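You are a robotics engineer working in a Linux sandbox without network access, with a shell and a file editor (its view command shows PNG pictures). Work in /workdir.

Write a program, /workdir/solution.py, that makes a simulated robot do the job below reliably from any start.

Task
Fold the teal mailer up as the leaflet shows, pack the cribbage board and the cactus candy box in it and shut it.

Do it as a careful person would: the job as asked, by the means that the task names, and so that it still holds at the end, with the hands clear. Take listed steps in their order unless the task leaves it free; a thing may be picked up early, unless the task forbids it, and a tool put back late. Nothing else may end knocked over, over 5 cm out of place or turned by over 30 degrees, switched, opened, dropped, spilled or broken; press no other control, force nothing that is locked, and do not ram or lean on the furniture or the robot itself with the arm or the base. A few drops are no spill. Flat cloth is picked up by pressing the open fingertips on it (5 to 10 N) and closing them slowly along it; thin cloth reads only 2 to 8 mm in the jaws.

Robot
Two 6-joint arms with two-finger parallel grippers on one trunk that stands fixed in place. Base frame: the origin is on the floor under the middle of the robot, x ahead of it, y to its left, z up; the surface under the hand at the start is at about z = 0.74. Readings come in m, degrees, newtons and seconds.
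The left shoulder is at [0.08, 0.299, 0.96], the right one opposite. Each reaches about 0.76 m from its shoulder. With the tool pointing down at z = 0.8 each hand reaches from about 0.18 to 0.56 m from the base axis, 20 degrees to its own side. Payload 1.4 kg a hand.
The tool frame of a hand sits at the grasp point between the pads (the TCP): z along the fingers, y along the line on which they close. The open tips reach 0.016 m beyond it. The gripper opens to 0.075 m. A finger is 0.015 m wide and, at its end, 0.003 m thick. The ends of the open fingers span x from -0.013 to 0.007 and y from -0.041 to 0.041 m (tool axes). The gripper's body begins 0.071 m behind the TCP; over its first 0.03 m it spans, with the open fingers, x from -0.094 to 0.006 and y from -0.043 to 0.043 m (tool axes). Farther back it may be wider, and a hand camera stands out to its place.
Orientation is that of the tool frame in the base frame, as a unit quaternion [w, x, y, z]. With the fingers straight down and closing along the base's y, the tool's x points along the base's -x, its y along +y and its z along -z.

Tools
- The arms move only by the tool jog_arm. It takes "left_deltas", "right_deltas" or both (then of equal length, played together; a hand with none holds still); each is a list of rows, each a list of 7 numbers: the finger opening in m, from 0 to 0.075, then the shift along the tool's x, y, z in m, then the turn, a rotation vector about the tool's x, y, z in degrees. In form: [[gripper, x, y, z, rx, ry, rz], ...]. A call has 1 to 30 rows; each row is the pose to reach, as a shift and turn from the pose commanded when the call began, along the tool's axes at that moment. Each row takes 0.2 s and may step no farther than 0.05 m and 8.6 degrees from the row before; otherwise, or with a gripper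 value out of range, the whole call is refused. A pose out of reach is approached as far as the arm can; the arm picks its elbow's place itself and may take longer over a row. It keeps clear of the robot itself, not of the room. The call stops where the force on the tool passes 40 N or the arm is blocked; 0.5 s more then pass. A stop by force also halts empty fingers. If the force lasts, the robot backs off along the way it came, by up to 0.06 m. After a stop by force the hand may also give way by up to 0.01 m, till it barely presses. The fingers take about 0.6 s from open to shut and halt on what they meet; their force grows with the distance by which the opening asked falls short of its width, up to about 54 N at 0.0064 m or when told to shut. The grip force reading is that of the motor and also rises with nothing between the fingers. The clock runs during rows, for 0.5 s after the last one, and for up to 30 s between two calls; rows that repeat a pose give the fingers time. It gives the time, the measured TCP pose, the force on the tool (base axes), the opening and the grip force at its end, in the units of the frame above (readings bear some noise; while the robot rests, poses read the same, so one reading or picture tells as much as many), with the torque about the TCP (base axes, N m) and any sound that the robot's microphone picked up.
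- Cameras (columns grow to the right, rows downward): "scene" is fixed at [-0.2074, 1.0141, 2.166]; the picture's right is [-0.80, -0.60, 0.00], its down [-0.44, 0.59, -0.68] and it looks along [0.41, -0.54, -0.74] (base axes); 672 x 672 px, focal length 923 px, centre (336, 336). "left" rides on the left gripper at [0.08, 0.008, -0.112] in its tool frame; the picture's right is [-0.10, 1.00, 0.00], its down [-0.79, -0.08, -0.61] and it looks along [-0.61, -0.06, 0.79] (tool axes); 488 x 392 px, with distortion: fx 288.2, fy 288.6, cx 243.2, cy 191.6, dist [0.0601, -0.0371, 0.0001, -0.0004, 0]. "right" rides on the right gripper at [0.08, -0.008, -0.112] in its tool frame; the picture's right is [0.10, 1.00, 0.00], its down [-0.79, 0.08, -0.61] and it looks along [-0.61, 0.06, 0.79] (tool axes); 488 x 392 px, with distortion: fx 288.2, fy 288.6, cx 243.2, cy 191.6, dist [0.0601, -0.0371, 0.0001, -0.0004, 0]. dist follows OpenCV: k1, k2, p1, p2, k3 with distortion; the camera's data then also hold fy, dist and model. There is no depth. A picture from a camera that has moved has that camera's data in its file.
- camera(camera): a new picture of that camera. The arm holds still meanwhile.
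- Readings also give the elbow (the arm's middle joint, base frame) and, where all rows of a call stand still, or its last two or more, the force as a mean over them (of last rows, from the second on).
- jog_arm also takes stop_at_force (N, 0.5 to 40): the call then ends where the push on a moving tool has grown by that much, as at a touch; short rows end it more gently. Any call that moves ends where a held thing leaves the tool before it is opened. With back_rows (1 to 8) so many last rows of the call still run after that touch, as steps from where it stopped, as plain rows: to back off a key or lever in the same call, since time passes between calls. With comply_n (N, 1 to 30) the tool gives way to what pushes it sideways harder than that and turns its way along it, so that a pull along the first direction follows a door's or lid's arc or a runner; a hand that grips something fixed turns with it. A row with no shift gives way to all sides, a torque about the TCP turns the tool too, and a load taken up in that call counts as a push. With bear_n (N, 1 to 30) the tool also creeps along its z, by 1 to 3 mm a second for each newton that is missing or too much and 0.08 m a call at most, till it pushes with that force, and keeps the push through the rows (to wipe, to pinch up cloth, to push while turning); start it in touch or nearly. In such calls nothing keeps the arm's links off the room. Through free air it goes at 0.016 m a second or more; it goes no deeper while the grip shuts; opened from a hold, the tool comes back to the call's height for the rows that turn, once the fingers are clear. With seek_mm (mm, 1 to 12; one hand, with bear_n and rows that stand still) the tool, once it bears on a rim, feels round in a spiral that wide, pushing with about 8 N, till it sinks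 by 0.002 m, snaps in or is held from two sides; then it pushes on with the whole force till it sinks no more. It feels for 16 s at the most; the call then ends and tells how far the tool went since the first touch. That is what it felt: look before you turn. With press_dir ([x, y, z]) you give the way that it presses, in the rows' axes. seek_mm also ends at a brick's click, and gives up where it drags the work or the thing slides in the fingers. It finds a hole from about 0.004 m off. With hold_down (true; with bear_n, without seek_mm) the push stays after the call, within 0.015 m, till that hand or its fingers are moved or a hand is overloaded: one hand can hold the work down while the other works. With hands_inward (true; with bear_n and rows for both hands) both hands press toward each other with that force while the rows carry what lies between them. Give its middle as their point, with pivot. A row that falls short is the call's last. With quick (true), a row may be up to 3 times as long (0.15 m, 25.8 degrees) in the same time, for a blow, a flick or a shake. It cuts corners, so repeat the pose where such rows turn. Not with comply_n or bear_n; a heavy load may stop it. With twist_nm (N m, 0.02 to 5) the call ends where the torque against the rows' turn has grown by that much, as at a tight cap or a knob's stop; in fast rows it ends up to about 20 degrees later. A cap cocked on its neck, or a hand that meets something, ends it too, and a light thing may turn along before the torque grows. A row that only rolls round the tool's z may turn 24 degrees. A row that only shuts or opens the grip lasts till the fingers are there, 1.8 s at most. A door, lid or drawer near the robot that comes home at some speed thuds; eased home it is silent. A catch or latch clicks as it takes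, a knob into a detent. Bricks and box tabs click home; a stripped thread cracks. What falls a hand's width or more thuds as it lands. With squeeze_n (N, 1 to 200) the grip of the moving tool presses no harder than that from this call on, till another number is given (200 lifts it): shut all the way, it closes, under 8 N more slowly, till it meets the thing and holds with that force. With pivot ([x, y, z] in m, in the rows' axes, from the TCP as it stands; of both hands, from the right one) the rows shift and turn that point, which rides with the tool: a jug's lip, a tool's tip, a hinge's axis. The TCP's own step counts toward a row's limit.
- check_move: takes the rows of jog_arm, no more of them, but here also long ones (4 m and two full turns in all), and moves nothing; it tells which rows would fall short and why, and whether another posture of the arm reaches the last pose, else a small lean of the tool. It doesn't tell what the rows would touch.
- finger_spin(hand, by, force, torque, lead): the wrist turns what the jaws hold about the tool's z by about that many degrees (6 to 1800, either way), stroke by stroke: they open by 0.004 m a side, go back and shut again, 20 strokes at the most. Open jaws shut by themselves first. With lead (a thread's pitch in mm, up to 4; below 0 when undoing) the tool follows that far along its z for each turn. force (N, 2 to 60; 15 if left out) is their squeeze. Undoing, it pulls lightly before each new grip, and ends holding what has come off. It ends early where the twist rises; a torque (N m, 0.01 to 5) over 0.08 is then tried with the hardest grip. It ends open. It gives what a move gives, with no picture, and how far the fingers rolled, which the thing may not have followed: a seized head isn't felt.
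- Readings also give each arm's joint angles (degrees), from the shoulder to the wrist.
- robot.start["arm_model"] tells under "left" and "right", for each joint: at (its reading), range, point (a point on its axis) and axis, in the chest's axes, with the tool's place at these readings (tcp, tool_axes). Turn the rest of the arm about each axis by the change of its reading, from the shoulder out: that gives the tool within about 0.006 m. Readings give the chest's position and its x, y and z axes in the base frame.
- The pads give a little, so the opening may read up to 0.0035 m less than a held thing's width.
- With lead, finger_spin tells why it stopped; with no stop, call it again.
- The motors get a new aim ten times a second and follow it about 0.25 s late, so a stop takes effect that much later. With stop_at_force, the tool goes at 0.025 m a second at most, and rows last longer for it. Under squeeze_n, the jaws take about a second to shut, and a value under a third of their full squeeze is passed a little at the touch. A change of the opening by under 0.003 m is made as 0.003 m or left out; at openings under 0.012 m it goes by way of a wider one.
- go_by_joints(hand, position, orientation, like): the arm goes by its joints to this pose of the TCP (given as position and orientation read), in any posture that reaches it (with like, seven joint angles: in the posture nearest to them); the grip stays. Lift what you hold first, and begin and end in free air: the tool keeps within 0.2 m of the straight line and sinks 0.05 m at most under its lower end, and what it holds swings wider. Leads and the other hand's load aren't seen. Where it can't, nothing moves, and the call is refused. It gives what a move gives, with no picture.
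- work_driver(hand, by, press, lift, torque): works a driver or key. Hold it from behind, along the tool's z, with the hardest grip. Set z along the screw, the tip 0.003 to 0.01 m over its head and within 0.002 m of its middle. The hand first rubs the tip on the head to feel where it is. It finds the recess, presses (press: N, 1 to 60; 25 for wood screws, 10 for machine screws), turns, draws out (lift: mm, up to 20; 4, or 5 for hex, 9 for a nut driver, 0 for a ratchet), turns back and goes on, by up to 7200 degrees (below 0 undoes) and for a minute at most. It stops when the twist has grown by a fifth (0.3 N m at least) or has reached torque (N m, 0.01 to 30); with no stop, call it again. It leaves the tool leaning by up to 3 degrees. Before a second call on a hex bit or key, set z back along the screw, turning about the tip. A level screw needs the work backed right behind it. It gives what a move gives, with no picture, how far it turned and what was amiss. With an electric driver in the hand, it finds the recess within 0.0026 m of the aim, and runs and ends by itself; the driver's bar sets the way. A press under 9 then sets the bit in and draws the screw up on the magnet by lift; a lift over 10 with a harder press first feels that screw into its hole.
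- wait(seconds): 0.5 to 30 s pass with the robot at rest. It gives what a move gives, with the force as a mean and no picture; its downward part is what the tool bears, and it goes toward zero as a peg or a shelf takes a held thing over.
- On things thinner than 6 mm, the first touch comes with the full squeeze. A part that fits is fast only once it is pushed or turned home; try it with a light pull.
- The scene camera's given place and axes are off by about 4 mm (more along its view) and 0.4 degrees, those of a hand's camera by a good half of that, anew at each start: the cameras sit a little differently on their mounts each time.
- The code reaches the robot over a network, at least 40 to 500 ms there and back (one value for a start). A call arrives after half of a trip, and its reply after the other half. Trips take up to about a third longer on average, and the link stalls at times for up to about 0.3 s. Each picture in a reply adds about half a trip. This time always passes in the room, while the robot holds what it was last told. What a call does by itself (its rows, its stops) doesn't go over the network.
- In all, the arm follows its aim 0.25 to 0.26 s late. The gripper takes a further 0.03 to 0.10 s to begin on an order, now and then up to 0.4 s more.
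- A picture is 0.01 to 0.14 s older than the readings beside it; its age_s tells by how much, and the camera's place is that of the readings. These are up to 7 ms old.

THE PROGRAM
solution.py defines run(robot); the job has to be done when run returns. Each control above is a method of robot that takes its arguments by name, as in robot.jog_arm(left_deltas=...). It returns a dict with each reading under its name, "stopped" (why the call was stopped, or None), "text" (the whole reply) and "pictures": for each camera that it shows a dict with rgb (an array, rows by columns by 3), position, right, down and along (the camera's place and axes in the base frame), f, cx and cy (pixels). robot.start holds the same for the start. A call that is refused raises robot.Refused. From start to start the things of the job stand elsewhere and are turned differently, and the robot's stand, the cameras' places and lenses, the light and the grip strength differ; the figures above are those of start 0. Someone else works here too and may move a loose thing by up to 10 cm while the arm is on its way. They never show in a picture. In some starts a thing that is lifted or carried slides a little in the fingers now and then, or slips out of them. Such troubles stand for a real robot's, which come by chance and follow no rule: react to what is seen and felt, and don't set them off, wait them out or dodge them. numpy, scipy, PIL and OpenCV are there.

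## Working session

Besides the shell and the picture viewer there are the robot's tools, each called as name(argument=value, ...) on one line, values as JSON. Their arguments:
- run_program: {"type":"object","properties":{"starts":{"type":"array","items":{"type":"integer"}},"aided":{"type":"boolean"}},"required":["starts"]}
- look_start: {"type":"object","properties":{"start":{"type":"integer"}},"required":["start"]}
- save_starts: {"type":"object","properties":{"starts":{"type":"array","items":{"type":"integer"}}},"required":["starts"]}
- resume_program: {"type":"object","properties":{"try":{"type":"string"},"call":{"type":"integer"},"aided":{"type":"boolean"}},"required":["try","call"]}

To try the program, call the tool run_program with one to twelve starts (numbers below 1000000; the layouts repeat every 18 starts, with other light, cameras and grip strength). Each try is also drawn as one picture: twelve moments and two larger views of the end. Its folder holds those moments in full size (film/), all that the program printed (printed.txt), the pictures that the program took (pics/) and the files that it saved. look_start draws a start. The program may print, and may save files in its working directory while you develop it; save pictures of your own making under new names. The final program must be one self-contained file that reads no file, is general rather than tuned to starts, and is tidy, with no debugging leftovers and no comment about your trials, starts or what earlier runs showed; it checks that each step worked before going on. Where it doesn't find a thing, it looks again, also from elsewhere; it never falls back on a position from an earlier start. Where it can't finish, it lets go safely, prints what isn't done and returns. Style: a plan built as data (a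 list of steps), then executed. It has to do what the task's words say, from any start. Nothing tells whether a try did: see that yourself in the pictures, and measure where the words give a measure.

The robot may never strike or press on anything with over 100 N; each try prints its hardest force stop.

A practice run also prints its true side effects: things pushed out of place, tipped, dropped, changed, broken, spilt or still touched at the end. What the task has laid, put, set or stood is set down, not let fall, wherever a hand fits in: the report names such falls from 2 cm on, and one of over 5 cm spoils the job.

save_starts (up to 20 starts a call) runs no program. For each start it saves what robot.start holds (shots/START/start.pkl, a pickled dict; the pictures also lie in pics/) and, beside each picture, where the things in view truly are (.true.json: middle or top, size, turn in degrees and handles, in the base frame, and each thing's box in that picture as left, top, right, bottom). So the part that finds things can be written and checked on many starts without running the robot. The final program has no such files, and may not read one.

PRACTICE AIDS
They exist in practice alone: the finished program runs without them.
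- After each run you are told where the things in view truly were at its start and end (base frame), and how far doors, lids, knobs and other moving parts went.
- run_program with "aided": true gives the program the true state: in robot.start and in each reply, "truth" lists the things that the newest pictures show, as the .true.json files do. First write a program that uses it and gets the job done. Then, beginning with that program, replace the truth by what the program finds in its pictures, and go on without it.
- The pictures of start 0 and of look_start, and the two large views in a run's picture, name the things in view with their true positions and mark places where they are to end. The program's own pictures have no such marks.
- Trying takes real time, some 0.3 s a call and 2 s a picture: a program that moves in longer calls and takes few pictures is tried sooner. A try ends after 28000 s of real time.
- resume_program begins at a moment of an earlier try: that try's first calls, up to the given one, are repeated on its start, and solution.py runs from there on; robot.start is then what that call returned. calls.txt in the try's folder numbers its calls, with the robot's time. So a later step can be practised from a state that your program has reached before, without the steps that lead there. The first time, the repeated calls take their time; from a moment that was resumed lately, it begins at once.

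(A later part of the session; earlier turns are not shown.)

```bash
cd /workdir && wc dev/ops.py dev/bot3.py dev/bot2.py && sed -n 1,330p dev/ops.py
```

```text
  335  1328 27149 dev/ops.py
  161   746 10550 dev/bot3.py
   78   305  4494 dev/bot2.py
  574  2379 42193 total
from bot3 import *
A=np.array; L='left'; R='right'; Z=A((0,0,1.))
def here(b,h,off=(0,0,0)): return (inv(b.M)@b.tip(h)@np.r_[A(off)/1000,1])[:3]*1000
def hol(g): return A((0,g/2+3,0))
def stroke(b,x,roll,g1,Fd=19,Flat=5):
    """first stroke on the flat front wall"""
    Q=b.Q; o=lambda a:(180,0,a); lif=A((0,-37.5,0)); ye=-114.6
    b.go(left=Q((x,ye-6,25),o(-4),lif),gl=.075); b.look(L,quiet=1)
    b.go(left=Q((x,ye-6,5),o(-4),lif)); b.look(L,quiet=1); b.at[L]=lif/1000
    b.go(left=Q((x,ye-6,-1),o(-4),lif),Fl=(0,0,-2),v=.005,hold=0)
    b.go(left=Q((x,ye+9,-1),o(-4),lif),Fl=(0,2,-2),v=.005)
    p=here(b,L,hol(75)); p[2]=3; b.at[L]=A((0,.028,0))
    b.go(left=Q(p,o(-2.3),hol(75)),Fl=(0,0,-Fd),hold=0); b.go(Fl=(0,Flat,-Fd),hold=0)
    b.go(left=Q(p,o(-2.3),hol(75)),gl=.069,hold=2); b.show('sq',[L],hol(72)); p[1]-=2
    rollup(b,p,-2.3,roll,69,g1,3); b.w.x[48:51]+=b.M[:3,1]*.006; leave(b,p,roll,g1)
def rollup(b,p,a0,a1,g0,g1,parts=1,lx=0):
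    o=lambda a:(180,lx*max(a,0)/a1,a); b.at[L]=hol(g0)/1000
    for t in np.split(np.linspace(0,1,7)[1:],parts):
        an=a0+(a1-a0)*t; gs=g0+(g1-g0)*t
        b.go(left=[b.Q(p-[0,4*k,0],o(a),hol(g+2)) for k,a,g in zip(t,an,gs)],gl=list(gs/1000),Tl=(-.4,0,0),w=2.5); b.show(f'r{an[-1]:.0f}',[L],hol(gs[-1]+2))
def leave(b,p,a,g,back=22):
    o=lambda a:(180,0,a); p=here(b,L,hol(g+2)); p[2]=3
    b.go(left=b.Q(p,o(a-back),hol(g+2)),Tl=(0,0,0),Fl=(0,0,-8),hold=0)
    b.go(left=b.Q(p+[0,2,0],o(a-back),hol(75)),gl=.075,hold=2)
    b.go(left=b.Q(p+[0,4,8],o(0),hol(75)),Fl=(0,0,0)); b.show('up',[L]); b.w.loosen(4,2); b.look(L); b.where()
def seat(b,x,d,Fd):
    o=(180,0,-1); p=A((x,-51.5+d+3,3.)); b.at[L]=hol(75)/1000
    b.go(left=b.Q(p+4*Z,o,hol(75)),gl=.075); b.go(left=b.Q(p,o,hol(75)),Fl=(0,0,-Fd),v=.005,hold=0); return p,o
def stroke2(b,x,roll,d=11,Fd=18):
    p,o=seat(b,x,d,Fd); g=63*np.cos(rad(b.ang['fw']))+d-5; b.go(Fl=(0,3,-Fd),hold=0)
    b.go(left=b.Q(p-[0,1,0],o,hol(g+2)),gl=g/1000,hold=3); b.show('sq',[L],hol(g+2)); p[1]-=2
    rollup(b,p,0,roll,g,g-11,3,-8); leave(b,p,roll,g-11)
def shut(b,x,end,d=5,Fd=15):
    p,o=seat(b,x,d,Fd); g=63*np.cos(rad(b.ang['fw']))+d; oo=lambda a:(180,0,a)
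    b.go(left=b.Q(p,o,hol(g)),gl=g/1000,hold=2); b.show('sq',[L],hol(g)); p[1]=-51.5+1.5+3
    for t in np.split(np.linspace(0,1,7)[1:],3):
        gs=g*(1-t); an=2+8*t
        b.go(left=[b.Q(p,oo(a),hol(k+3)) for a,k in zip(an,gs)],gl=list(gs/1000),v=.003,hold=2); b.show('close',[L],hol(gs[-1]+3))
    b.at[L]=np.zeros(3); c=A((x,-51.5,1.5)); off=(0,0,3)
    b.go(left=b.Q(c,oo(end),off),Fl=(0,0,-10),Tl=(-.4,0,0),w=2.5); b.show('end',[L],off)
    b.go(left=b.Q(c,oo(0),off),Fl=(0,0,-5),Tl=(0,0,0),w=2.5); b.show('back',[L],off)
    b.go(gl=.03,hold=3); b.go(left=b.Q(c+80*Z,oo(0)),Fl=(0,0,0)); b.show('up',[L]); b.w.loosen(4,2); b.look(L); b.where()
def contact(ang,n,E,u,o,s):
    """pose data of a closed fingertip pushing panel n's outer face; E edge point, u direction edge->crease (panel coords)"""
    f=frames(ang)[n]; e=at(ang,n,*E); nz=f[:3,2]; a=ori(*o)[:,2]; uu=f[:3,:2]@A(u,float)
    p=e+s*(a if a@nz<0 else uu); return p,corner(o,nz),nz
def sweep(b,h,angf,n,E,u,of,angles,s=15,T=2,Nr=0,other={},**kw):
    Ps=[];Fs=[]
    for a in angles:
        p,c,nz=contact(angf(a),n,E,u,of(a),s); Ps.append(b.Q(p,of(a),c)); Fs.append(nz*T+Nr*frames(angf(a))[n][:3,:2]@A(u,float))
    b.at[h]=np.zeros(3); b.go(**{h:Ps,'F'+h[0]:Fs},**other,**kw); return c
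def press(b,h,p,o,F,look=True):
    c=corner(o,(0,0,-1)); p=A(p,float); b.at[h]=c/1000
    b.go(**{h:b.Q(p+12*Z,o,c)})
    if look: b.look(h,quiet=1)
    b.go(**{h:b.Q(p,o,c)},v=.006,hold=0,free=False); b.go(**{'F'+h[0]:(0,0,-F)},hold=0)
def touch_edge(b,h,p,u,o,c,N,gap=0):
    Q=b.Q; p=A(p,float); u=A(u,float); b.at[h]=A(c)/1000; k=h[0]; mv=lambda P,**kw:b.go(**{h:Q(P,o,c)},**kw)
    mv(p-6*u+14*Z,**{'g'+k:gap}); b.look(h,quiet=1); mv(p-6*u+4*Z,v=.01)
    mv(p-6*u-Z,v=.005,hold=0,**{'F'+k:-2*Z}); mv(p+2*u-Z,v=.004,**{'F'+k:(N+1)*u-2*Z})
def wait(b,t):
    b.last=b.r.wait(seconds=t); b.note(b.last.get('truth',[]))
def inplane(a,lx,az=180):
    """tool in the plane of a wall rolled by a about x, leaning by lx along the wall"""
    return Rx(-a)@Ry(lx)@ori(az)
def QR(b,p,Rm,off=(0,0,0)): return b.M@T(Rm,A(p,float)/1000)@T(None,-A(off,float)/1000)
def shut2(b,x,end=52,d=5,Fd=15,t=12,lx=-14):
    p,o=seat(b,x,d,Fd); g=63*np.cos(rad(b.ang['fw']))+d; oo=lambda a:(180,0,a)
    b.go(left=b.Q(p,o,hol(g)),gl=g/1000,hold=2); b.show('sq',[L],hol(g)); p[1]=-51.5+1.5+3
    k=np.linspace(0,1,7)[1:]; gs=g*(1-k); an=2+8*k
    b.go(left=[QR(b,p+Z*1.5*t_,inplane(a,lx*t_),hol(g_+3)) for a,g_,t_ in zip(an,gs,k)],gl=list(gs/1000),v=.003,hold=2); b.show('close',[L],hol(gs[-1]+3))
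    b.at[L]=np.zeros(3); c=A((x,-51.5,1.5)); off=(0,0,5)
    b.go(left=[QR(b,c,inplane(a,lx),off) for a in(20,end)],Fl=(0,0,-5),Tl=(-.25,0,0),w=4); b.show('end',[L],off)
    wait(b,t); b.show('held',[L],off)
    b.go(left=[QR(b,c,inplane(a,lx),off) for a in(20,-3)],Fl=(0,0,-2),Tl=(0,0,0),w=4); b.show('back',[L],off)
    b.go(gl=.03,hold=3); b.go(left=b.Q(c+80*Z,oo(0)),Fl=(0,0,0)); b.show('up',[L]); b.w.loosen(4,2); b.look(L); b.where()
def park(b,h,c,yaw,to,toyaw):
    G=lambda p,y,z:T(ori(y),(p[0],p[1],.74+z)); k='g'+h[0]
    b.go(**{h:G(c,yaw,.10),k:.075}); b.go(**{h:G(c,yaw,.004)}); b.go(**{k:.03},hold=3); b.go(**{h:[G(c,yaw,.06),G(to,toyaw,.06),G(to,toyaw,.005)]}); b.go(**{k:.075},hold=3); b.go(**{h:G(to,toyaw,.10)})
def grasp_front(b,h,x,az,depth=22,lx=0):
    a=np.clip(b.ang['fw']-90,-25,0); c=A((x,-51.5,1.5)); G=lambda d:QR(b,c,inplane(a,lx,az),(0,0,d)); k='g'+h[0]
    b.go(**{h:G(80),k:.03}); b.look(h,quiet=1); b.go(**{h:G(depth)}); b.go(**{k:0},hold=3); b.show('grasp',[h])
def rolled(b,G,r):
    piv=A((88*np.sign(r),0,0))/1000; return b.M@T(Ry(r),piv-Ry(r)@piv)@inv(b.M)@G
def backwall(b):
    Q=b.Q; o=(290,-57,-18); cc=corner(o,(0,0,-1))
    b.go(left=Q((-190,215,70),o,cc),gl=0); b.look(L,quiet=1)
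    grasp_front(b,R,30,0); g=b.des[R]
    b.go(right=rolled(b,g,11),left=Q((-110,228,30),o,cc),w=3); b.show('tilt',[R])
    b.go(left=[Q((-95,228,4),o,cc),Q((-48,228,4),o,cc)],v=.015); b.show('under',[L],cc)
    b.go(right=rolled(b,g,1),w=3); oR=(0,0,-2); c=A((0,-18,0)); b.at[R]=c/1000
    b.go(right=Q((30,-33,14),oR,c),gr=.03,hold=2); b.show('rel',[R],c); b.go(right=Q((30,-33,3),oR,c),v=.006,hold=0,free=False); b.go(Fr=(0,0,-22),hold=0); b.show('press',[R],c); b.cam(L)
    Ps=[];Fs=[]
    for k,(w,l,y) in enumerate([(25,12,'e'),(42,18,'e'),(58,16,195),(70,10,150),(80,5,103),(102,0,103)],1):
        ang=dict(bw=w,l=l); t=min(1,k/4); o=A((290,-57,-18))*(1-t)+A((262,-51,16))*t
        if y=='e': p,c,nz=contact(ang,'tf',(-72.6,224),(1,0),o,26); F=.5
        else: n='l' if y>114 else 'bw'; nz=frames(ang)[n][:3,2]; p=at(ang,n,-60,y); c=corner(o,nz); F=1 if k<5 else 2.5
        Ps.append(Q(p+3*Z,o,c)); Fs.append(F*nz)
    b.at[L]=np.zeros(3); b.go(left=Ps,Fl=Fs,v=.015); b.show('swept',[L],c); wait(b,4)
    b.go(left=[Q((-62,72,52),o,c),Q((-150,135,80),o)],Fl=(0,0,0),v=.02); p=here(b,R); b.go(right=[Q(p+[0,-4,10],oR),Q(p+[0,-10,85],oR)],Fr=(0,0,0),gr=.04); b.show('free')
def overbend_front(b,x,Mt,end=53,lx=-14,t=12):
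    grasp_front(b,L,x,180,20,lx); c=A((x,-51.5,1.5)); E=lambda a:T(inplane(a,lx),c/1000)@T(None,(0,0,-.020)); M0=b.M; Mt=Mt.copy(); Mt[2,3]=M0[2,3]; a0=np.clip(b.ang['fw']-90,-25,0)
    b.go(left=[interp(M0,Mt,u)@E(a0*(1-u)) for u in(.5,1)],w=4,v=.012); setbox(b,Mt,0,0); b.M0=b.M; b.show('moved',[L]); b.at[L]=np.zeros(3)
    b.go(left=[b.M@E(a) for a in(20,38,end)],Fl=(0,0,-2),Tl=(-.15,0,0),w=4); b.show('end',[L]); wait(b,t); b.show('held',[L])
    b.go(left=[b.M@E(a) for a in(38,20,-4)],Fl=(0,0,0),Tl=(0,0,0),w=4); b.show('back',[L]); b.go(gl=.03,hold=2); b.go(left=b.M@E(-4)@T(None,(0,0,-.07))); b.w.loosen(5,3); b.look(L); b.where()
def setbox(b,Mt,mm=6,deg=3):
    w=b.w; w.x[48:50]=Mt[:2,3]; w.x[53]=np.arctan2(Mt[1,0],Mt[0,0]); w.loosen(mm,deg)
def overbend_back(b,h,Mt,top=143,t=12):
    s=-1 if h==L else 1; k='g'+h[0]
    E=lambda th,d=0:T(Rx(th-90)@Ry(s*30)@ori(0 if s<0 else 180),at(dict(bw=th),'bw',s*109,51.5+37,1.5)/1000)@T(None,(0,0,-d/1000))
    th=b.ang['bw']; tw=lambda G:T(Rz(s*6)@Rx(6)@G[:3,:3],G[:3,3])
    b.go(**{h:b.M@tw(E(th,55)),k:.03}); b.look(h); b.go(**{h:b.M@tw(E(th))},v=.015); b.show('at',[h]); b.cam(h); b.go(**{k:0},hold=3); b.show('grasp',[h])
    M0=b.M; Mt=Mt.copy(); Mt[2,3]=M0[2,3]
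    b.go(**{h:[interp(M0,Mt,u)@E(th+6+(95-th-6)*u) for u in(.25,.5,.75,1)]},w=4,v=.012); setbox(b,Mt,0,0); b.M0=b.M; b.show('moved',[h])
    for a in(120,132,top):
        b.go(**{h:[b.M@E(a-6),b.M@E(a)]},w=4); b.show(f'a{a}',[h])
    b.cam('scene'); wait(b,t); b.show('held',[h])
    b.go(**{h:[b.M@E(a) for a in(130,115,100,85)]},w=4); b.show('back',[h]); b.go(**{k:.03},hold=2); b.go(**{h:b.M@E(85,70)}); b.show('free',[h]); b.w.loosen(6,3); b.look(h); b.where()
def other(h): return R if h==L else L
def sgn(h): return -1 if h==L else 1
def mir(o,s): return tuple(o) if s<0 else (180-o[0],-o[1],o[2])
def wallgrip(h,x,lean,a=0,d=0,z=32):
    s=sgn(h); return T(inplane(a,s*lean,0 if s>0 else 180),at(dict(fw=90+a),'fw',s*x,-51.5-z,1.5)/1000)@T(None,(0,0,-d/1000))
def hold_front(b,h,x,lean,Mt,F=5,z=32):
    k='g'+h[0]; a=np.clip(b.ang['fw']-90,-25,0); G=lambda a,d:wallgrip(h,x,lean,a,d,z); b.at[h]=np.zeros(3)
    b.go(**{h:b.M@G(a,65),k:.03}); b.look(h); b.go(**{h:b.M@G(a,0)}); b.show('at',[h]); b.go(**{k:0},hold=3); b.show('grasp',[h])
    M0=b.M; Mt=Mt.copy(); Mt[2,3]=M0[2,3]
    b.go(**{h:[interp(M0,Mt,u)@G(a*(1-u),0) for u in(.5,1)]},w=4,v=.012); setbox(b,Mt,4,2); b.M0=b.M; b.show('moved',[h])
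    b.look(h); b.where(); b.go(**{'F'+h[0]:(0,0,-F)},hold=0)
def carry(b,h,Mt,F=5):
    M0=b.M; Mt=Mt.copy(); Mt[2,3]=M0[2,3]; G=inv(M0)@b.des[h]; k='F'+h[0]
    b.go(**{k:(0,0,0)},hold=0); b.go(**{h:[interp(M0,Mt,u)@G for u in(.5,1)]},w=4,v=.015); setbox(b,Mt,3,1.5); b.M0=b.M; b.go(**{k:(0,0,-F)},hold=0); b.show('carried',[h])
def unhold(b,h):
    b.go(**{'F'+h[0]:(0,0,0)},hold=0); b.go(**{'g'+h[0]:.03},hold=2); b.go(**{h:b.des[h]@T(None,(0,0,-.07))})
EARK={-1:[340,-10,-28,320,-26,-10,312,-36,-2],1:[250,-54,3,280,-52,-7,339,-26,-24]}
def ear(b,h,t,top=148,hold=6,r=34,zc=22):
    s=sgn(h); n=h[0]+'fb'[t>0]+'e'; k=h[0]
    def P(th,dr=0):
        ang=dict(b.ang,**{n:th}); nz=frames(ang)[n][:3,2]; o=mir([np.interp(th,(-10,65,148),EARK[t][i::3]) for i in range(3)],s)
        return b.Q(at(ang,n,s*(85+r+dr),t*(51.5+zc)),o,corner(o,nz)),nz
    up=lambda G,d:G@T(None,(0,0,-d/1000))
    b.at[h]=np.zeros(3); b.go(**{h:up(P(-20)[0],70),'g'+k:0}); b.look(h); b.go(**{h:P(-20)[0]},v=.02); b.show('behind',[h]); b.cam(h)
    for ths in((0,20,40),(60,80,100),(120,135,top)):
        b.go(**{h:[P(th)[0] for th in ths],'F'+k:[P(th)[1]*np.interp(th,(0,40,140),(0,1,1.5)) for th in ths]},v=.01); b.show(f'{n}{ths[-1]}',[h])
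    b.cam(h); wait(b,hold); b.show('held',[h])
    b.go(**{h:[P(th)[0] for th in(125,100,75)]+[up(P(70)[0],70)],'F'+k:(0,0,0)},v=.015); b.show('free',[h])
def nudge(b,h):
    s=sgn(h); o=mir((255,-58,8),s)
    def P(a): ang=dict(bw=a); nz=frames(ang)['bw'][:3,2]; return b.Q(at(ang,'bw',s*72,51.5+48),o,corner(o,nz))
    b.go(**{h:[b.Q((s*170,40,80),o),b.Q((s*150,95,55),o),P(55)]}); b.go(**{h:P(90),'F'+h[0]:(0,-.7,0)},v=.008,hold=2); b.show('nudge',[h])
    b.go(**{h:[P(60),b.Q((s*170,90,60),o)],'F'+h[0]:(0,0,0)},v=.015); b.show('off',[])
def flap_under(b,h,y=-8):
    s=sgn(h); g=other(h); k=h[0]; Q=b.Q; o=(270,s*52,0); cc=corner(o,(0,0,-1)); G=b.des[g]; b.at[h]=np.zeros(3)
    b.go(**{h:Q((s*250,y,60),o,cc),'g'+k:0}); b.look(h)
    b.go(**{g:rolled(b,G,-s*7),'F'+g[0]:(0,0,0),h:Q((s*238,y,20),o,cc)},w=3); b.show('tilt',[g])
    b.go(**{h:[Q((s*235,y,4),o,cc),Q((s*197,y,4),o,cc)]},v=.015); b.show('under',[h],cc); b.cam(h)
    b.go(**{g:G,'F'+g[0]:(0,0,-5)},w=3); b.show('down',[g])
def flap_up(b,h,y=-8):
    s=sgn(h); k=h[0]; Q=b.Q
    for part in([(15,3),(30,6)],[(45,9),(60,10)],[(75,10),(90,12)]):
        Ps=[];Fs=[]
        for w,e in part:
            ang={k+'ow':w,k+'wt':e,k+'iw':e}; t=np.clip((w-30)/60,0,1); o=(270,s*(52-17*t),-28*t)
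            p,c,nz=contact(ang,k+'iw',(s*219.5,y),(-s,0),o,25); Ps.append(Q(p,o,c)); Fs.append(.8*nz)
        b.go(**{h:Ps,'F'+k:Fs},v=.015); b.show(f'w{w}',[h],c)
    b.cam(h)
def side_roll(b,h,y=-3,ly=-32):
    s=sgn(h); k=h[0]; Q=b.Q; g=50; off=(0,s*(g/2+1.5),0); b.at[h]=A(off)/1000
    def P(psi,lam,r=37):
        ang={k+'ow':90,k+'wt':psi/2,k+'iw':psi/2}; nz=frames(ang)[k+'iw'][:3,2]
        return Q(at(ang,k+'iw',s*(158.1+r),y,-1.5),(270,s*lam,ly),off),nz*1.5
    b.go(**{h:P(30,35)[0],'g'+k:[g/1000]},v=.004,hold=2); b.show('open',[h],off)
    for part in([(50,35),(70,33)],[(90,25)]):
        b.go(**{h:[P(*a)[0] for a in part],'F'+k:[P(*a)[1] for a in part]},v=.01); b.show(f'psi{part[-1][0]}',[h],off)
    b.cam(h); off=(0,-s*g/2,0)
    for z,lam in((40,15),(28,6),(20,0)):
        b.go(**{h:Q((s*90.5,y,z),(270,s*lam,ly),off),'F'+k:(0,0,-1.5)},v=.01); b.show(f'z{z}',[h],off)
    b.cam(h); b.at[h]=np.zeros(3)
    for gs in((42,34),(26,18),(13,)):
        b.go(**{h:[Q((s*90.5,y,20),(270,0,ly),(0,-s*max(g,10)/2,0)) for g in gs],'g'+k:list(A(gs)/1000),'F'+k:(0,0,0)},v=.003,hold=3); b.show(f'g{gs[-1]}',[h])

def press_ear(b,h,F=7,r=19,o=(180,-32,-22)):
    s=sgn(h); k=h[0]; o=mir(o,s); c=A((0,corner(o,(0,0,-1))[1],0)); b.at[h]=np.zeros(3)
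    P=lambda a,dz=0:b.Q(at(dict(b.ang,bw=a),k+'be',s*(85+r),111.7,1.5)+dz*Z,o,c); a=b.ang['bw']
    b.go(**{h:P(a,35),'g'+k:0}); b.look(h); b.go(**{h:P(a,0)},v=.006,hold=0,free=False); b.go(**{'F'+k:(0,0,-3)},hold=1); b.show('on',[h])
    b.go(**{h:P(93),'F'+k:(0,-1,-F)},v=.004,hold=2); b.show('pressed',[h]); b.cam(h)
def eargrip(s,th,d=0): return T(Rx(th-90)@Ry(s*30)@ori(0 if s<0 else 180),at(dict(bw=th),'bw',s*109,51.5+37,1.5)/1000)@T(None,(0,0,-d/1000))
def hold_ear(b,h,Mt,F=5,to=91):
    s=sgn(h); k='g'+h[0]; E=lambda *a:eargrip(s,*a); th=b.ang['bw']; b.at[h]=np.zeros(3)
    b.go(**{h:b.M@E(th,55),k:.03}); b.look(h); b.go(**{h:b.M@E(th)},v=.015); b.show('at',[h]); b.go(**{k:0},hold=3); b.show('grasp',[h])
    M0=b.M; Mt=Mt.copy(); Mt[2,3]=M0[2,3]
    b.go(**{h:[interp(M0,Mt,u)@E(th+(to-th)*u) for u in(.25,.5,.75,1)]},w=4,v=.012); setbox(b,Mt,4,2); b.M0=b.M; b.go(**{'F'+h[0]:(0,0,-F)},hold=0); b.show('moved',[h])
def side_press(b,h,Fs=(5,10,15,20)):
    s=sgn(h); k=h[0]; o=mir((180,0,-15),s); Q=b.Q; p=here(b,h); x=p[0]
    b.go(**{'g'+k:.026},hold=2); b.go(**{h:T(None,(0,0,.068))@b.des[h]}); b.travel(**{h:Q((x,0,90),o),'g'+k:0}); b.cam(h); b.at[h]=np.zeros(3)
    b.go(**{h:Q((x,0,68),o)},v=.006,free=False); b.show('top',[h])
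    for F in Fs: b.go(**{'F'+k:(0,0,-F)},hold=2); b.show(f'F{F}',[h])
    b.go(**{h:Q((x,0,100),o),'F'+k:(0,0,0)}); b.show('off',[h])
def side_lock(b,h,y=-3,ly=-32):
    s=sgn(h); k=h[0]; P=lambda z,l=0:b.Q((s*84.5,y,z),(270,s*l,ly)); b.heard=''; pr=lambda:print('     ',b.ang[k+'wt'],b.ang[k+'iw'])
    b.go(**{'g'+k:.0095},hold=5); b.show('light',[h]); pr()
    b.go(**{h:[P(20,-4),P(16,4),P(12,0)]},v=.003,w=2); b.show('drag',[h]); pr(); x=here(b,h)[0]
    b.go(**{'g'+k:.026},hold=2); b.go(**{h:T(None,(0,0,.075))@b.des[h]}); b.show('free',[h]); pr()
    if 'click' in b.heard: return True
    o=mir((180,0,-20),s); b.travel(**{h:b.Q((x-s*3,0,85),o),'g'+k:0}); b.go(**{h:b.Q((x-s*3,0,68),o)},v=.006,free=False,hold=0)
    b.go(**{'F'+k:(0,0,-10)},hold=2); b.show('press',[h]); pr(); b.go(**{h:b.Q((x,0,100),o),'F'+k:(0,0,0)}); b.show('off',[h]); pr()
    return 'click' in b.heard
def unear(b,h):
    unhold(b,h); b.go(**{h:T(None,b.M[:3,0]*sgn(h)*.04)@b.des[h]})
def rise(b,h,z=.95,g=None):
    G=b.des[h].copy(); G[2,3]=z; b.go(**{h:G,'F'+h[0]:(0,0,0)},**({} if g is None else {'g'+h[0]:g}))
def pack(b,h,c,yaw,az,width,zt,z0,y=3,ly=-9,lx=0):
    """zt: tip height over the item's underside, z0: height of what it goes on"""
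    k='g'+h[0]; G=lambda z:T(ori(yaw,lx),(c[0]+z*np.tan(rad(lx)),c[1],.74+z)); b.at[h]=np.zeros(3); o=(az,0,ly); z=z0+zt+width/2*np.sin(rad(-ly))
    b.travel(**{h:G(.10),k:.075}); b.go(**{h:G(.03)}); b.go(**{h:G(zt/1000)},v=.01); b.go(**{k:width/1000-.008},hold=4); b.show('grip',[h])
    b.go(**{h:G(.10)}); b.travel(**{h:b.Q((sgn(h)*150,y-35,110),o)}); b.go(**{h:b.Q((0,y-10,100),o)})
    b.go(**{h:b.Q((0,y,z+12),o)},v=.02); b.show('low',[h]); b.go(**{h:b.Q((0,y,z-2),o)},v=.005,free=False); b.show('down',[h])
    b.go(**{k:width/1000+.007},hold=3); b.go(**{h:[b.Q((0,y-10,90),o),b.Q((sgn(h)*150,y-45,110),o)]}); b.show('out',[h])
WINGK={h:[226,-35,-7,264,-39,-15,268,-42,-36] for h in H}
def wing(b,h,top=150,hold=8,r=42,zc=58):
    s=sgn(h); n=h[0]+'lw'; k=h[0]
    def P(th,dr=0):
        ang=dict(b.ang,bw=90,l=np.interp(th,(-5,20,45,75,110,142),(0,13,21,19,6,-2)),**{n:th}); nz=frames(ang)[n][:3,2]; o=mir([np.interp(th,(-20,60,150),WINGK[h][i::3]) for i in range(3)],s)
        return b.Q(at(ang,n,s*(77.3+r+dr),114.6+zc),o,corner(o,nz)),nz
    up=lambda G,d:G@T(None,(0,0,-d/1000))
    b.at[h]=np.zeros(3); b.travel(**{h:up(P(-20)[0],70),'g'+k:0}); b.look(h); b.go(**{h:P(-20)[0]},v=.02); b.show('behind',[h]); b.cam(h)
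    for ths in((0,20),(35,50),(65,80),(95,110),(125,140),(top,)):
        b.go(**{h:[P(th)[0] for th in ths],'F'+k:[P(th)[1]*np.interp(th,(0,40,140),(0,2.5,3)) for th in ths]},v=.01); b.show(f'{n}{ths[-1]}',[h])
    b.cam(h); wait(b,hold); b.show('held',[h])
    b.go(**{h:[P(th)[0] for th in(125,100,75)]+[up(P(70)[0],70)],'F'+k:(0,0,0)},v=.015); b.show('free',[h])
def resync(b):
    for h in H:
        b.goj(h,b.pose(h)); b.bias[h]=np.zeros(6); b.qd[h]=b.qr(h); b.des[h]=b.tip(h); b.F[h]=np.zeros(3); b.dirn[h]=np.zeros(6)
def flap_pt(h,l,tf,o,r=37,x=28,out=0):
    ang=dict(bw=90,l=l,tf=tf); nz=frames(ang)['tf'][:3,2]; o=mir(o,sgn(h))
    return pose(at(ang,'tf',sgn(h)*x,214+r,-out),o,corner(o,nz)),nz
def close_lid(b,h):
    s=sgn(h); g=other(h); k=h[0]; O=lambda u:[np.interp(u,(0,1,2),c) for c in zip((235,-42,2),(180,-28,3),(176,-20,-20))]
    def run(keys,**kw):
        P=[flap_pt(h,l,tf,O(u)) for u,l,tf,F in keys]
        b.go(**{h:[b.M@p for p,n in P],'F'+k:[n*key[3] for (p,n),key in zip(P,keys)]},**kw); b.show('lid%d/%d'%keys[-1][1:3],H)
    b.at[h]=np.zeros(3); b.at[g]=np.zeros(3); G=flap_pt(h,-6,0,O(0))[0]
    b.travel(**{h:b.M@T(None,(s*.11,-.01,-.01))@G,'g'+k:0}); b.go(**{h:[b.M@T(None,(s*.07,0,0))@G,b.M@G]}); b.show('behind',[h])
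    run([(.1,10,2,.3),(.3,25,6,.5),(.5,42,10,.7)],v=.02); run([(.7,60,12,.8),(.9,78,15,1)],v=.02); run([(1,86,22,1.5)],v=.01); b.cam(h)
    o=mir((175,-28,27),-s); B=lambda y,z:b.Q((s*28,y,z),o,corner(o,(0,-1,0)))
    b.travel(**{g:B(95,110),'g'+g[0]:0}); b.look(g); b.go(**{g:B(62,35)}); b.go(**{g:B(52,35)},v=.005,free=False); b.show('stop',[g])
    run([(1.2,85,42,2),(1.4,83,58,2.7),(1.5,80,72,3)],v=.008); b.cam(h)
    b.go(**{'F'+g[0]:(0,-2.5,0)},hold=0)
    run([(1.7,70,85,3.3),(1.9,60,95,3.6)],v=.008); run([(2,50,105,4)],v=.008); b.cam(h); run([(2,50,118,4)],v=.006); b.cam(h); run([(2,64,114,4)],v=.006); b.cam(h); b.cam('scene')
def press_lid(b,h,F=12):
    s=sgn(h); g=other(h); k=h[0]; o=mir((180,-20,-5),s); c=corner(o,(0,0,-1))
    b.go(**{h:T(None,b.M[:3,:3]@[0,-.02,.012])@b.des[h],'F'+k:(0,0,0),'F'+g[0]:(0,0,0)},v=.01); b.show('let go'); b.cam(h)
    b.go(**{h:[b.Q((s*15,-70,135),o,c),b.Q((s*10,-22,135),o,c)]}); b.heard=''
    b.go(**{h:[b.Q((s*10,-26,105),o,c),b.Q((s*10,-33,80),o,c)],'F'+k:(0,0,-2)},v=.008); b.show('half',[h])
    b.go(**{h:b.Q((s*10,-35,66),o,c),'F'+k:(0,0,-4)},v=.005); b.show('down',[h]); b.go(**{'F'+k:(0,0,-F)},hold=3); b.show('pressed',[h]); wait(b,3)
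    b.go(**{h:b.Q((s*60,-45,150),o,c),'F'+k:(0,0,0),g:b.des[g]@T(None,(0,0,-.1))}); b.show('off'); wait(b,3); b.show('end',[]); print(b.heard)
def tilt_lid(b,h,top=50,lean=22,t=6):
    s=sgn(h); k=h[0]; b.at[h]=np.zeros(3)
    G=lambda l,tf,d=0:b.M@T(Rx(l+tf)@Ry(s*lean)@ori(180 if s<0 else 0),at(dict(bw=90,l=l,tf=tf),'tf',s*40,247,1.5)/1000)@T(None,(0,0,-d/1000))
    F=lambda l,a=2,n=.7:Rx(l)@A((0,-n,-a)); l0=b.ang['l']
    b.travel(**{h:G(l0,0,60),'g'+k:.04}); b.look(h); b.go(**{h:G(l0,0)}); b.go(**{'g'+k:0},hold=3); b.show('grasp',[h])
    for l,tf in((10,4),(22,8),(36,12),(top,14)):
        b.go(**{h:G(l,tf),'F'+k:F(l)},v=.012,w=4); b.show(f'l{l}',[h])
    wait(b,t); b.cam('scene')
    b.go(**{h:[G(38,8),G(25,0)],'F'+k:(0,0,0)},v=.012,w=4); b.show('back',[h]); b.go(**{'g'+k:.04},hold=2); b.go(**{h:G(25,0,60)}); b.show('free',[h]); b.look(h); b.where()
def fold_lid(b,h,top=88,t=10,sl=60):
    s=sgn(h); k=h[0]; b.at[h]=np.zeros(3)
    def P(l,out=0):
        ang=dict(bw=90,l=l); nz=frames(ang)['l'][:3,2]; o=mir((180,-15,np.interp(l,(20,90),(8,0))),s)
        return b.Q(at(ang,'l',s*10,114.6+sl,-out),o,corner(o,nz)),nz
    l0=b.ang['l']; b.travel(**{h:T(None,(0,0,.09))@P(l0,12)[0],'g'+k:0}); b.go(**{h:P(l0,12)[0]}); b.show('behind',[h])
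    for ls in((30,40),(50,60),(70,80),(top,)):
        b.go(**{h:[P(l)[0] for l in ls],'F'+k:[Rx(l)@A((0,-1,-.6))*np.interp(l,(25,45,90),(.5,2.5,3.5)) if l<57 else (0,0,-np.interp(l,(25,45,90),(.5,2.9,4))) for l in ls]},v=.008); b.show(f'l{ls[-1]}',[h])
    b.cam(h); wait(b,t); b.go(**{h:[P(70)[0],P(50,5)[0],P(35,25)[0]],'F'+k:(0,0,0)},v=.012); b.show('free',[h])
def on_top(b,h,l,tf,n,x,y,o,out=0):
    ang=dict(bw=90,l=l,tf=tf); nz=frames(ang)[n][:3,2]; o=mir(o,sgn(h))
    return b.Q(at(ang,n,sgn(h)*x,y,-out),o,corner(o,nz))
def push(a,F): return F*(Rx(a)@A((0,0,-1.)))
def crease_top(b,h):
    s=sgn(h); k=h[0]; g=other(h); j=g[0]; b.at[h]=np.zeros(3); b.at[g]=np.zeros(3); l0=b.ang['l']
    G=lambda l,tf,roll,d=0:b.M@T(Rx(roll)@Ry(s*14)@ori(180 if s<0 else 0),at(dict(bw=90,l=l,tf=tf),'tf',s*30,247,1.5)/1000)@T(None,(0,0,-d/1000))
    b.go(**{h:[b.Q((s*110,-55,160),mir((180,-25,-15),s)),b.Q((s*60,-15,232),mir((180,-15,-20),s)),G(l0,0,l0+18,42)],'g'+k:.045}); b.look(h); b.go(**{h:G(l0,0,l0+7)}); b.go(**{'g'+k:0},hold=3); b.show('grasp',[h])
    keys=[(10,6,-10),(22,9,3),(36,12,17),(48,12,29)]
    b.go(**{h:[G(l,tf,l+tf) for l,tf,a in keys],'F'+k:[push(-a,2) for l,tf,a in keys]},v=.012,w=4); b.show('tilted',[h])
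    oR=(186,-28,10); P=lambda l,out=0:on_top(b,g,l,0,'l',30,165,oR,out)
    b.travel(**{g:b.M@T(None,(-s*.08,0,.03))@inv(b.M)@P(48,20),'g'+j:0}); b.go(**{g:P(48,15)}); b.look(g); b.go(**{g:P(50),'F'+j:push(-30,1)},v=.005); b.show('on lid')
    b.go(**{'g'+k:.04,'F'+k:(0,0,0)},hold=2); b.go(**{h:[G(50,5,58,35),b.Q((s*70,-100,150),mir((170,-25,-15),s))]}); b.show('let go')
    b.go(**{g:[P(l) for l in(60,70,80,88)],'F'+j:[push(a,F) for a,F in((-15,3),(-8,3.7),(0,4),(0,5))]},v=.008); b.go(**{'F'+j:(0,0,-8)}); b.show('lid down',[g])
    O=lambda u:(170,-25,-7-15*u); W=lambda tf,u,out=0:on_top(b,h,88,tf,'tf',25,249,O(u),out)
    b.go(**{h:W(0,0,30),'g'+k:0}); b.look(h); b.ckpt('u0')
def tuck(b,h,r=45):
    s=sgn(h); k=h[0]; g=other(h); j=g[0]; o=mir((182,-41,18),-s); B=lambda y,z:b.Q((s*10,y,z),o,corner(o,(0,-1,0)))
    O=lambda u:(170,-25,-7-15*u); W=lambda l,tf,u,out=0:on_top(b,h,l,tf,'tf',18,214+r,O(u),out)
    def run(keys,**kw):
        b.go(**{h:[W(*key[:3]) for key in keys],'F'+k:[push(key[4],key[3]) for key in keys]},**kw); b.show('lid%d/%d'%keys[-1][:2],H)
    run([(88,0,0,0,0),(88,20,.15,3.5,15),(87,38,.3,4,30)],v=.008)
    b.go(**{g:on_top(b,g,87,0,'l',25,160,(186,-30,11),10),'F'+j:(0,0,0)},v=.008); b.go(**{g:[B(66,80),B(64,52)]},v=.015); b.go(**{g:B(53,52)},v=.005,free=False); b.show('stop'); b.ckpt('u')
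    b.go(**{'F'+j:(0,-2.5,0)},hold=0)
    run([(85.5,58,.5,4.3,52),(83,70,.6,4.5,65)],v=.006); run([(79,80,.7,4.6,78),(73,88,.8,4.6,86)],v=.006); b.cam(h)
    run([(66,95,.8,4.6,88),(58,101,.8,4.6,88)],v=.006); run([(50,106,.8,4.6,88)],v=.006); b.cam(h); run([(50,118,.9,4.6,85)],v=.006); b.cam(h); run([(61,114,1,4.6,80)],v=.006); b.cam(h); b.cam('scene')
def fork(h,l,tf,roll,gap,lean=10,x=10,r=35,out=0):
    """front fingertip on the flap"""
    s=sgn(h); ang=dict(bw=90,l=l,tf=tf)
    return T(Rx(roll)@Ry(s*lean)@ori(180 if s<0 else 0),at(ang,'tf',s*x,214+r,-out)/1000)@T(None,A((0,-s*gap/2,-7*np.sin(rad(lean))))/1000)
def fork_gap(l,tf,roll,r=35):
    d=at(dict(bw=90,l=l,tf=tf),'tf',0,214+r); f=frames(dict(bw=90,l=l))['l']; n=f[:3,2]; u=Rx(roll)@A((0,1.,0))
    return ((f[:3,3]*1000-d)@n)/(u@n)
def crease_flap(b,h,top=70):
    s=sgn(h); k=h[0]; b.at[h]=np.zeros(3); l0=b.ang['l']
    G=lambda l,tf,roll,d=0:b.M@T(Rx(roll)@Ry(s*12)@ori(180 if s<0 else 0),at(dict(bw=90,l=l,tf=tf),'tf',s*30,247,1.5)/1000)@T(None,(0,0,-d/1000))
    b.go(**{h:[b.Q((s*110,-55,160),mir((180,-25,-15),s)),b.Q((s*60,-15,232),mir((180,-15,-20),s)),G(l0,0,l0+18,42)],'g'+k:.045}); b.look(h); b.go(**{h:G(l0,0,l0+7)}); b.go(**{'g'+k:0},hold=3); b.show('grasp',[h])
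    for keys in([(5,12),(7,28)],[(8,48),(8,top)]):
        b.go(**{h:[G(l,tf,l+tf) for l,tf in keys],'F'+k:push(10,3)},v=.012,w=4); b.show('rolled',[h])
    wait(b,8); b.go(**{h:[G(4,52,56),G(0,36,36)],'F'+k:(0,0,0)},v=.012,w=4); b.show('back',[h]); b.ckpt('t3')
def crease_more(b,h,gap=26):
    s=sgn(h); k=h[0]; b.at[h]=A((0,-s*gap/2000,0))
    G=lambda l,tf,roll,out=0:b.M@T(Rx(roll)@Ry(s*12)@ori(180 if s<0 else 0),at(dict(bw=90,l=l,tf=tf),'tf',s*25,248,-out)/1000)@T(None,A((0,s*gap/2,-1.5))/1000)
    b.go(**{h:G(0,36,36,4),'g'+k:gap/1000},hold=3); b.go(**{h:G(0,36,10,1)},w=4); b.show('open',[h],(0,-s*gap/2,0))
    for keys in([(11,42,8,3,5),(18,52,10,4.5,20)],[(21,65,15,5,27),(22,80,22,5.3,26)],[(20,95,20,5.5,24),(18,108,16,5.8,24)]):
        b.go(**{h:[G(*key[:3]) for key in keys],'F'+k:[push(key[4],key[3]) for key in keys]},v=.006); b.show('flap%d/%d'%keys[-1][:2],[h],(0,-s*gap/2,0))
    wait(b,8); b.go(**{h:[G(12,80,14,0),G(5,60,12,8),G(5,60,12,35)],'F'+k:(0,0,0)},v=.012); b.show('free',[h])
def shut_lid(b,h):
    s=sgn(h); k=h[0]; b.at[h]=A((0,s*.02,0))
    def run(keys,**kw):
        b.go(**{h:[b.M@fork(h,*key[:4]) for key in keys],'g'+k:[key[3]/1000 for key in keys],'F'+k:[push(key[5],key[4]) for key in keys]},**kw); b.show('lid%d/%d'%keys[-1][:2],[h],(0,s*keys[-1][3]/2,0))
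    l0,t0=b.ang['l'],b.ang['tf']
    b.go(**{h:b.M@T(None,(0,0,.03))@fork(h,l0,t0,12,75,out=3),'g'+k:.075}); b.look(h); b.go(**{h:b.M@fork(h,l0,t0,10,75,out=3)},v=.01); b.ckpt('u')
    run([(12,t0+8,10,75,2,5),(18,85,8,70,3.8,17)],v=.006); run([(22,100,4,58,4.8,24),(25,112,0,46,5,26)],v=.006); b.cam(h)
    run([(26,118,0,39,4,20),(26,125,0,33,2.5,10),(26,130,0,29,2,0)],v=.003,hold=3); b.cam(h)
    run([(40,130,14,29,2.5,0),(53,130,27,29,2.5,5)],v=.008); run([(60,130,34,29,2.5,10),(67,130,41,29,2.5,12)],v=.008); b.cam(h); b.ckpt('v')
```

```bash
cd /workdir && cat dev/bot3.py; cat solution.py
```

```text
from lib import *
from est import *
from card import truthM, short
import warnings, os, glob; warnings.simplefilter('ignore')
KJ=np.array([80,80,80,10,10,10.]); DB=np.radians([.2,.6,.6,.5,.5,.4])
def fmt(v,k=1): return '['+' '.join(f'{a:.{k}f}' for a in v)+']'
class Abort(Exception): pass
class Bot3(Bot):
    def __init__(s,robot):
        super().__init__(robot); s.w=World(s.arm); w=s.w
        M=truthM(robot.start['truth']); w.x[48:51]=M[:3,3]; w.x[53]=np.arctan2(M[1,0],M[0,0]); s.M0=M
        s.qd={h:s.qr(h) for h in H}; s.des={h:s.tip(h) for h in H}; s.dirn={h:np.zeros(6) for h in H}; s.F={h:np.zeros(3) for h in H}
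        s.at={h:np.zeros(3) for h in H}; s.ang={}; s.bias={h:np.zeros(6) for h in H}; s.npic=0; s.seen={}
        for h in H: w.see_tips(h,robot.start['pictures'][h],inv(s.pose(h)@TIP)@campose(robot.start['pictures'][h]))
    def ckpt(s,name):
        d={k:v for k,v in s.__dict__.items() if k not in('r','log','last')}; d['last']={k:v for k,v in s.last.items() if k!='pictures'}
        os.makedirs('/workdir/ck',exist_ok=True); pickle.dump(d,open(f"/workdir/ck/{name}.pkl",'wb')); print('ckpt',name,'t',s.last['time'])
    @classmethod
    def load(c,robot,name):
        s=c.__new__(c); s.__dict__.update(pickle.load(open(f"/workdir/ck/{name}.pkl",'rb'))); s.r=robot; s.log=[]; s.__dict__.setdefault('bias',{h:np.zeros(6) for h in H})
        s.M0=s.M; s.shown={}; print('resume',name,s.last['time'],robot.start.get('time')); return s
    @property
    def M(s): return s.w.box()
    def qr(s,h): return s.arm[h].ik(s.pose(h),s.q(h))[0]
    def tip(s,h): return s.w.tip(h,s.qr(h))
    def P(s,p,z,x,off=(0,0,0)): return s.M@T(tool(z,x),np.array(p,float)/1000)@T(None,-np.array(off,float)/1000)
    def note(s,tr):
        for t in tr:
            if 'now' in t: s.ang[short(t['name'])]=t['now']
            s.seen[t['name']]=t
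    def look(s,h,cheat=True,quiet=False):
        d=s.cam(h); s.note(s.truth.values()); s.truth={}; w=s.w
        if cheat:
            for n,a in s.ang.items():
                if abs(a)>.7 or abs(w.angles()[n])>.7: w.set_angle(n,a,1)
        s.npic+=1; s.log[-1]['ang']=dict(s.ang); s.log[-1]['w']=(w.x.copy(),w.P.copy())
        if h=='scene': return w.fit(h,d,None,campose(d),draw=f'fit{s.npic:03d}.png')
        m=inv(s.pose(h)@TIP)@campose(d); q=s.qr(h)
        if s.last[h+'_finger_gap']>.0745 and len(w.shift[h])<4: w.see_tips(h,d,m)
        w.moved(h,q); A=inv(s.M)@s.tip(h); i=w.fit(h,d,q,w.mount(h,m),draw=f'fit{s.npic:03d}.png'); B=inv(s.M)@s.tip(h)
        if not quiet or not i['ok']: print(f"  look{s.npic} {h[0]} {i['n']}/{i['of']} chi{i['chi']:.0f}",fmt((B-A)[:3,3]*1000),'' if i['ok'] else 'BAD')
        for k in H: s.des[k]=w.tip(k,s.qd[k])
        return i
    def go(s,left=None,right=None,gl=None,gr=None,Fl=None,Fr=None,v=.03,w=6,hold=1,ff=1.,free=True,Tl=None,Tr=None,**kw):
        way={h:([p] if isinstance(p,np.ndarray) else list(p)) for h,p in (('left',left),('right',right)) if p is not None}
        Fn={}
        for h,F in(('left',Fl),('right',Fr)):
            if F is not None: way.setdefault(h,[s.des[h]]); Fn[h]=np.array(F,float).reshape(-1,3)@s.M[:3,:3].T
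        if not way: r=s.move(gl=gl,gr=gr,hold=hold,**kw); s.note(r.get('truth',[])); return r
        n=max(len(p) for p in way.values()); Fw={}
        for h in way:
            way[h]=[s.des[h]]+way[h]+[way[h][-1]]*(n-len(way[h])); f=list(Fn.get(h,[s.F[h]])); Fw[h]=[s.F[h]]+f+[f[-1]]*(n-len(f))
        rows={h:[] for h in way}; g=dict(left=gl,right=gr); gw={h:[s.grip[h]]+list(g[h])+[g[h][-1]]*n for h in way if np.ndim(g[h])}; gr_={h:[] for h in gw}
        s.__dict__.setdefault('Tq',{h:np.zeros(3) for h in H}); T0=dict(s.Tq)
        for h,t in(('left',Tl),('right',Tr)):
            if t is not None: s.Tq[h]=s.M[:3,:3]@np.array(t,float)
        for i in range(n):
            k=max(1,int(np.ceil(max(max(d[0]/v,d[1]/w,np.linalg.norm(Fw[h][i+1]-Fw[h][i])/2.5) for h in way for d in [dist(way[h][i],way[h][i+1])])-1e-6)))
            for h in way: rows[h]+=[(interp(way[h][i],way[h][i+1],(j+1)/k),Fw[h][i]+(Fw[h][i+1]-Fw[h][i])*(j+1)/k) for j in range(k)]
            for h in gw: gr_[h]+=[gw[h][i]+(gw[h][i+1]-gw[h][i])*(j+1)/k for j in range(k)]
        out={}; g.update(gr_); gl,gr=g['left'],g['right']
        for h in way:
            q=s.qd[h]; o=[]; bad=0
            for j,(G,F) in enumerate(rows[h]):
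                qn,e=s.w.ik(h,G,q); dq=qn-q; q=qn; bad=max(bad,e)
                s.dirn[h]=np.clip(s.dirn[h]+dq/np.radians(.15),-1,1)
                Mq,J,_=s.arm[h].fk(q,True); Jt=J[:3]+np.cross(J[3:].T,Mq[:3,:3]@(s.at[h]+[0,0,.016])).T
                o.append(s.arm[h].fk(q+s.bias[h]+ff*DB*s.dirn[h]+(Jt.T@F+J[3:].T@(T0[h]+(s.Tq[h]-T0[h])*min(1,(j+1)/3)))/KJ))
            if bad>1e-3: print('   IK fails',h,round(bad,3),np.degrees(q).round())
            if bad>5e-3: raise Abort
            s.qd[h]=q; s.des[h]=G; s.F[h]=F; out[h]=o
        if s.__dict__.get('chk',1):
            import plan
            Mi=inv(s.M); worst={}; N=len(rows[h])
            for j in range(N-1,-1,-3):
                st={h:rows[h][j] if h in rows else (s.des[h],s.F[h]) for h in H}
                c=plan.check(s.M,s.ang,{h:(Mi@st[h][0],1000*(s.grip[h] if g[h] is None else g[h][j] if h in gw else g[h]),Mi[:3,:3]@st[h][1]) for h in H},{h:s.qd[h] for h in H})
                for n,v in c.items(): worst[n]=min(worst.get(n,v),v)
            wn=' '.join(f'{n}={v:.0f}({t})' for n,(v,t) in worst.items() if n[1:] in('joint','shelf','arm','ands','stand') and v<(5 if n[1:]=='joint' else 12))
            if wn and wn!=s.__dict__.get('wn'): print('   warn',wn)
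            s.wn=wn
            if min(worst['lshelf'][0],worst['rshelf'][0])<8 or worst['hands'][0]<0: raise Abort
        r=s.move(**out,gl=gl,gr=gr,v=.048,w=8.4,hold=hold,**kw); s.note(r.get('truth',[]))
        if s.log[-1]['kind']=='stop':
            if not kw: s.show('STOP'); raise Abort
            for h in way: s.qd[h]=s.qr(h); s.des[h]=s.tip(h); s.F[h]=np.zeros(3)
        else:
            for h in way:
                if not s.F[h].any() and free: s.bias[h]=np.clip(s.bias[h]+s.qd[h]-s.qr(h),-rad(3),rad(3))
        return r
    def show(s,tag,hs=H,off=(0,0,0)):
        Mi=inv(s.M); o=tag; off=np.r_[np.array(off)/1000,1]
        for h in hs:
            p=(Mi@s.tip(h)@off)[:3]*1000; d=(Mi@s.des[h]@off)[:3]*1000
            o+=f" |{h[0]}{fmt(p)} e{fmt(p-d)} F{fmt(Mi[:3,:3]@s.last[h+'_wrist_force'],0)}"
            if s.grip[h]>0 or s.last[h+'_finger_gap']>.001: o+=f" g{s.last[h+'_finger_gap']*1000:.1f}/{s.last[h+'_finger_force']:.0f}"
        T_={short(t['name']):t for t in s.last.get('truth',[])}
        m=T_.get('tm')
        if m:
            d=(inv(s.M0)@[*m['centre'],1])[:3]*1000; y=(m['yaw']-np.degrees(np.arctan2(s.M0[1,0],s.M0[0,0]))+270)%360-180 if 0 else (m['yaw']-np.degrees(np.arctan2(s.M0[1,0],s.M0[0,0]))+180)%360-180
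            if np.abs(d[:2]).max()>3.9 or abs(y)>1.6 or m['tilt']: o+=f" |M{fmt(d,0)} {y:.0f} t{m['tilt']}"
        old=s.__dict__.setdefault('shown',{}); ch={n:t['now'] for n,t in sorted(T_.items()) if 'now' in t and abs(t['now']-old.get(n,0))>1.6}; old.update(ch)
        o+=' '+' '.join(f"{n}={v:.0f}" for n,v in ch.items())
        print(o)
def ori(az,lx=0,ly=0): return rv(rad([-ly,lx,0]))@tool((0,0,-1),(np.cos(rad(az)),np.sin(rad(az)),0))
def pose(p,o,off=(0,0,0)): return T(ori(*o),np.array(p,float)/1000)@T(None,-np.array(off,float)/1000)
def boxpose(x,y,yaw): return T(Rz(yaw),(x,y,.74))
def at(ang,n,x,y,z=0): return (frames(ang)[n]@[x/1000,y/1000,z/1000,1])[:3]*1000
def Q(s,p,o,off=(0,0,0)): return s.M@pose(p,o,off)
Bot3.Q=Q
def where(s):
    M=s.M; t=s.seen.get('teal mailer',{}); print('  box est',fmt(M[:3,3]*1000),round(np.degrees(np.arctan2(M[1,0],M[0,0])),1),'true',t.get('centre'),t.get('yaw'))
Bot3.where=where
def cheat_box(s):
    t=s.seen['teal mailer']; w=s.w
    for i,v,sd in((48,t['centre'][0],.002),(49,t['centre'][1],.002),(53,rad(t['yaw']),rad(1))): w.reset(i,v,sd)
Bot3.cheat_box=cheat_box
def drag2(b,Mt,N=6,mu=.6,r=.135):
    M0=b.M; th=np.degrees(logR(Mt[:3,:3]@M0[:3,:3].T)[2]); u=M0[:3,:3]@[-r,0,0]
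    loc={h:inv(M0)@np.r_[M0[:3,3]+s*u+[0,0,.003],1] for h,s in zip(H,(1,-1))}
    R={'left':ori(170),'right':ori(190)}
    G=lambda M,h,dz=0:T(R[h],(M@loc[h])[:3]+[0,0,dz])
    b.go(**{h:G(M0,h,.05) for h in H},gl=0,gr=0); b.look('left',quiet=True); b.look('right',quiet=True)
    b.go(**{h:G(M0,h,.004) for h in H}); b.go(**{h:G(M0,h) for h in H},Fl=(0,0,-N),Fr=(0,0,-N),v=.005)
    loc={h:inv(M0)@np.r_[b.tip(h)[:2,3],.743,1] for h in H}
    for it in range(2):
        p={h:b.tip(h)[:3,3] for h in H}; a=loc['left']-loc['right']; c=p['left']-p['right']
        yaw=np.degrees(np.arctan2(c[1],c[0])-np.arctan2(a[1],a[0])); mid=(p['left']+p['right'])/2-Rz(yaw)@(loc['left']+loc['right'])[:3]/2
        M1=boxpose(mid[0],mid[1],yaw); d=dist(M1,Mt); print('  drag',fmt(mid*1000),round(yaw,1))
        if it: break
        n=max(1,int(d[1]/8)); Ms=[interp(M1,Mt,k/n) for k in range(n+1)]
        F={h:[] for h in H}
        for h in H:
            for A,B in zip(Ms,Ms[1:]):
                v=((B-A)@loc[h])[:3]; v[2]=0; v=v/max(np.linalg.norm(v),.003)*mu*N+[0,0,-N]; F[h].append(b.M[:3,:3].T@v)
        b.go(**{h:[G(M,h) for M in Ms] for h in H},Fl=[F['left'][0]]+F['left'],Fr=[F['right'][0]]+F['right'],v=.015); b.show('drag')
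    cur={h:T(R[h],b.tip(h)[:3,3]) for h in H}
    b.go(**cur,Fl=(0,0,-N),Fr=(0,0,-N),hold=0); b.go(**{h:T(None,(0,0,.05))@cur[h] for h in H},Fl=(0,0,0),Fr=(0,0,0))
    w=b.w; w.x[48:50]=mid[:2]; w.x[53]=rad(yaw); w.loosen(15,8); b.look('left'); b.look('right'); b.where()
def corner(o,d,gap=0,soft=.15):
    """finger-end corner that leads along d (box frame), in tool mm"""
    v=ori(*o).T@np.array(d,float); v/=np.linalg.norm(v)
    return np.array([7*np.clip(v[0]/soft,-1,1),(gap/2+3)*np.clip(v[1]/soft,-1,1),0])

def guarded(f):
    def run(robot):
        try: f(robot)
        except Abort: print('ABORT')
    return run
def home(h,z=.86): s=1 if h=='left' else -1; return T(ori(180),(.33,s*.33,z))
def travel(s,gl=None,gr=None,**goal):
    """joint-space path to each hand's goal"""
    way={}; Q1={}
    for h,G in goal.items():
        q,e=s.w.ik(h,G,s.arm[h].ik(G@inv(TIP))[0])
        if e>5e-3: print('   no IK',h,round(e,3),np.degrees(q).round()); raise Abort
        Q1[h]=q
    n=int(max(np.degrees(np.abs(Q1[h]-s.qd[h])).max() for h in goal)/15)+1
    for h in goal: way[h]=[s.w.tip(h,s.qd[h]+(Q1[h]-s.qd[h])*(i+1)/n) for i in range(n)]
    return s.go(**way,gl=gl,gr=gr,v=.04,w=8)
Bot3.travel=travel
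import sys; sys.path.insert(0,'/workdir/dev')
from ops import *
@guarded
def run(robot):
    b=Bot3.load(robot,'t2'); Q=b.Q
    crease_flap(b,L); crease_more(b,L); shut_lid(b,L)
```

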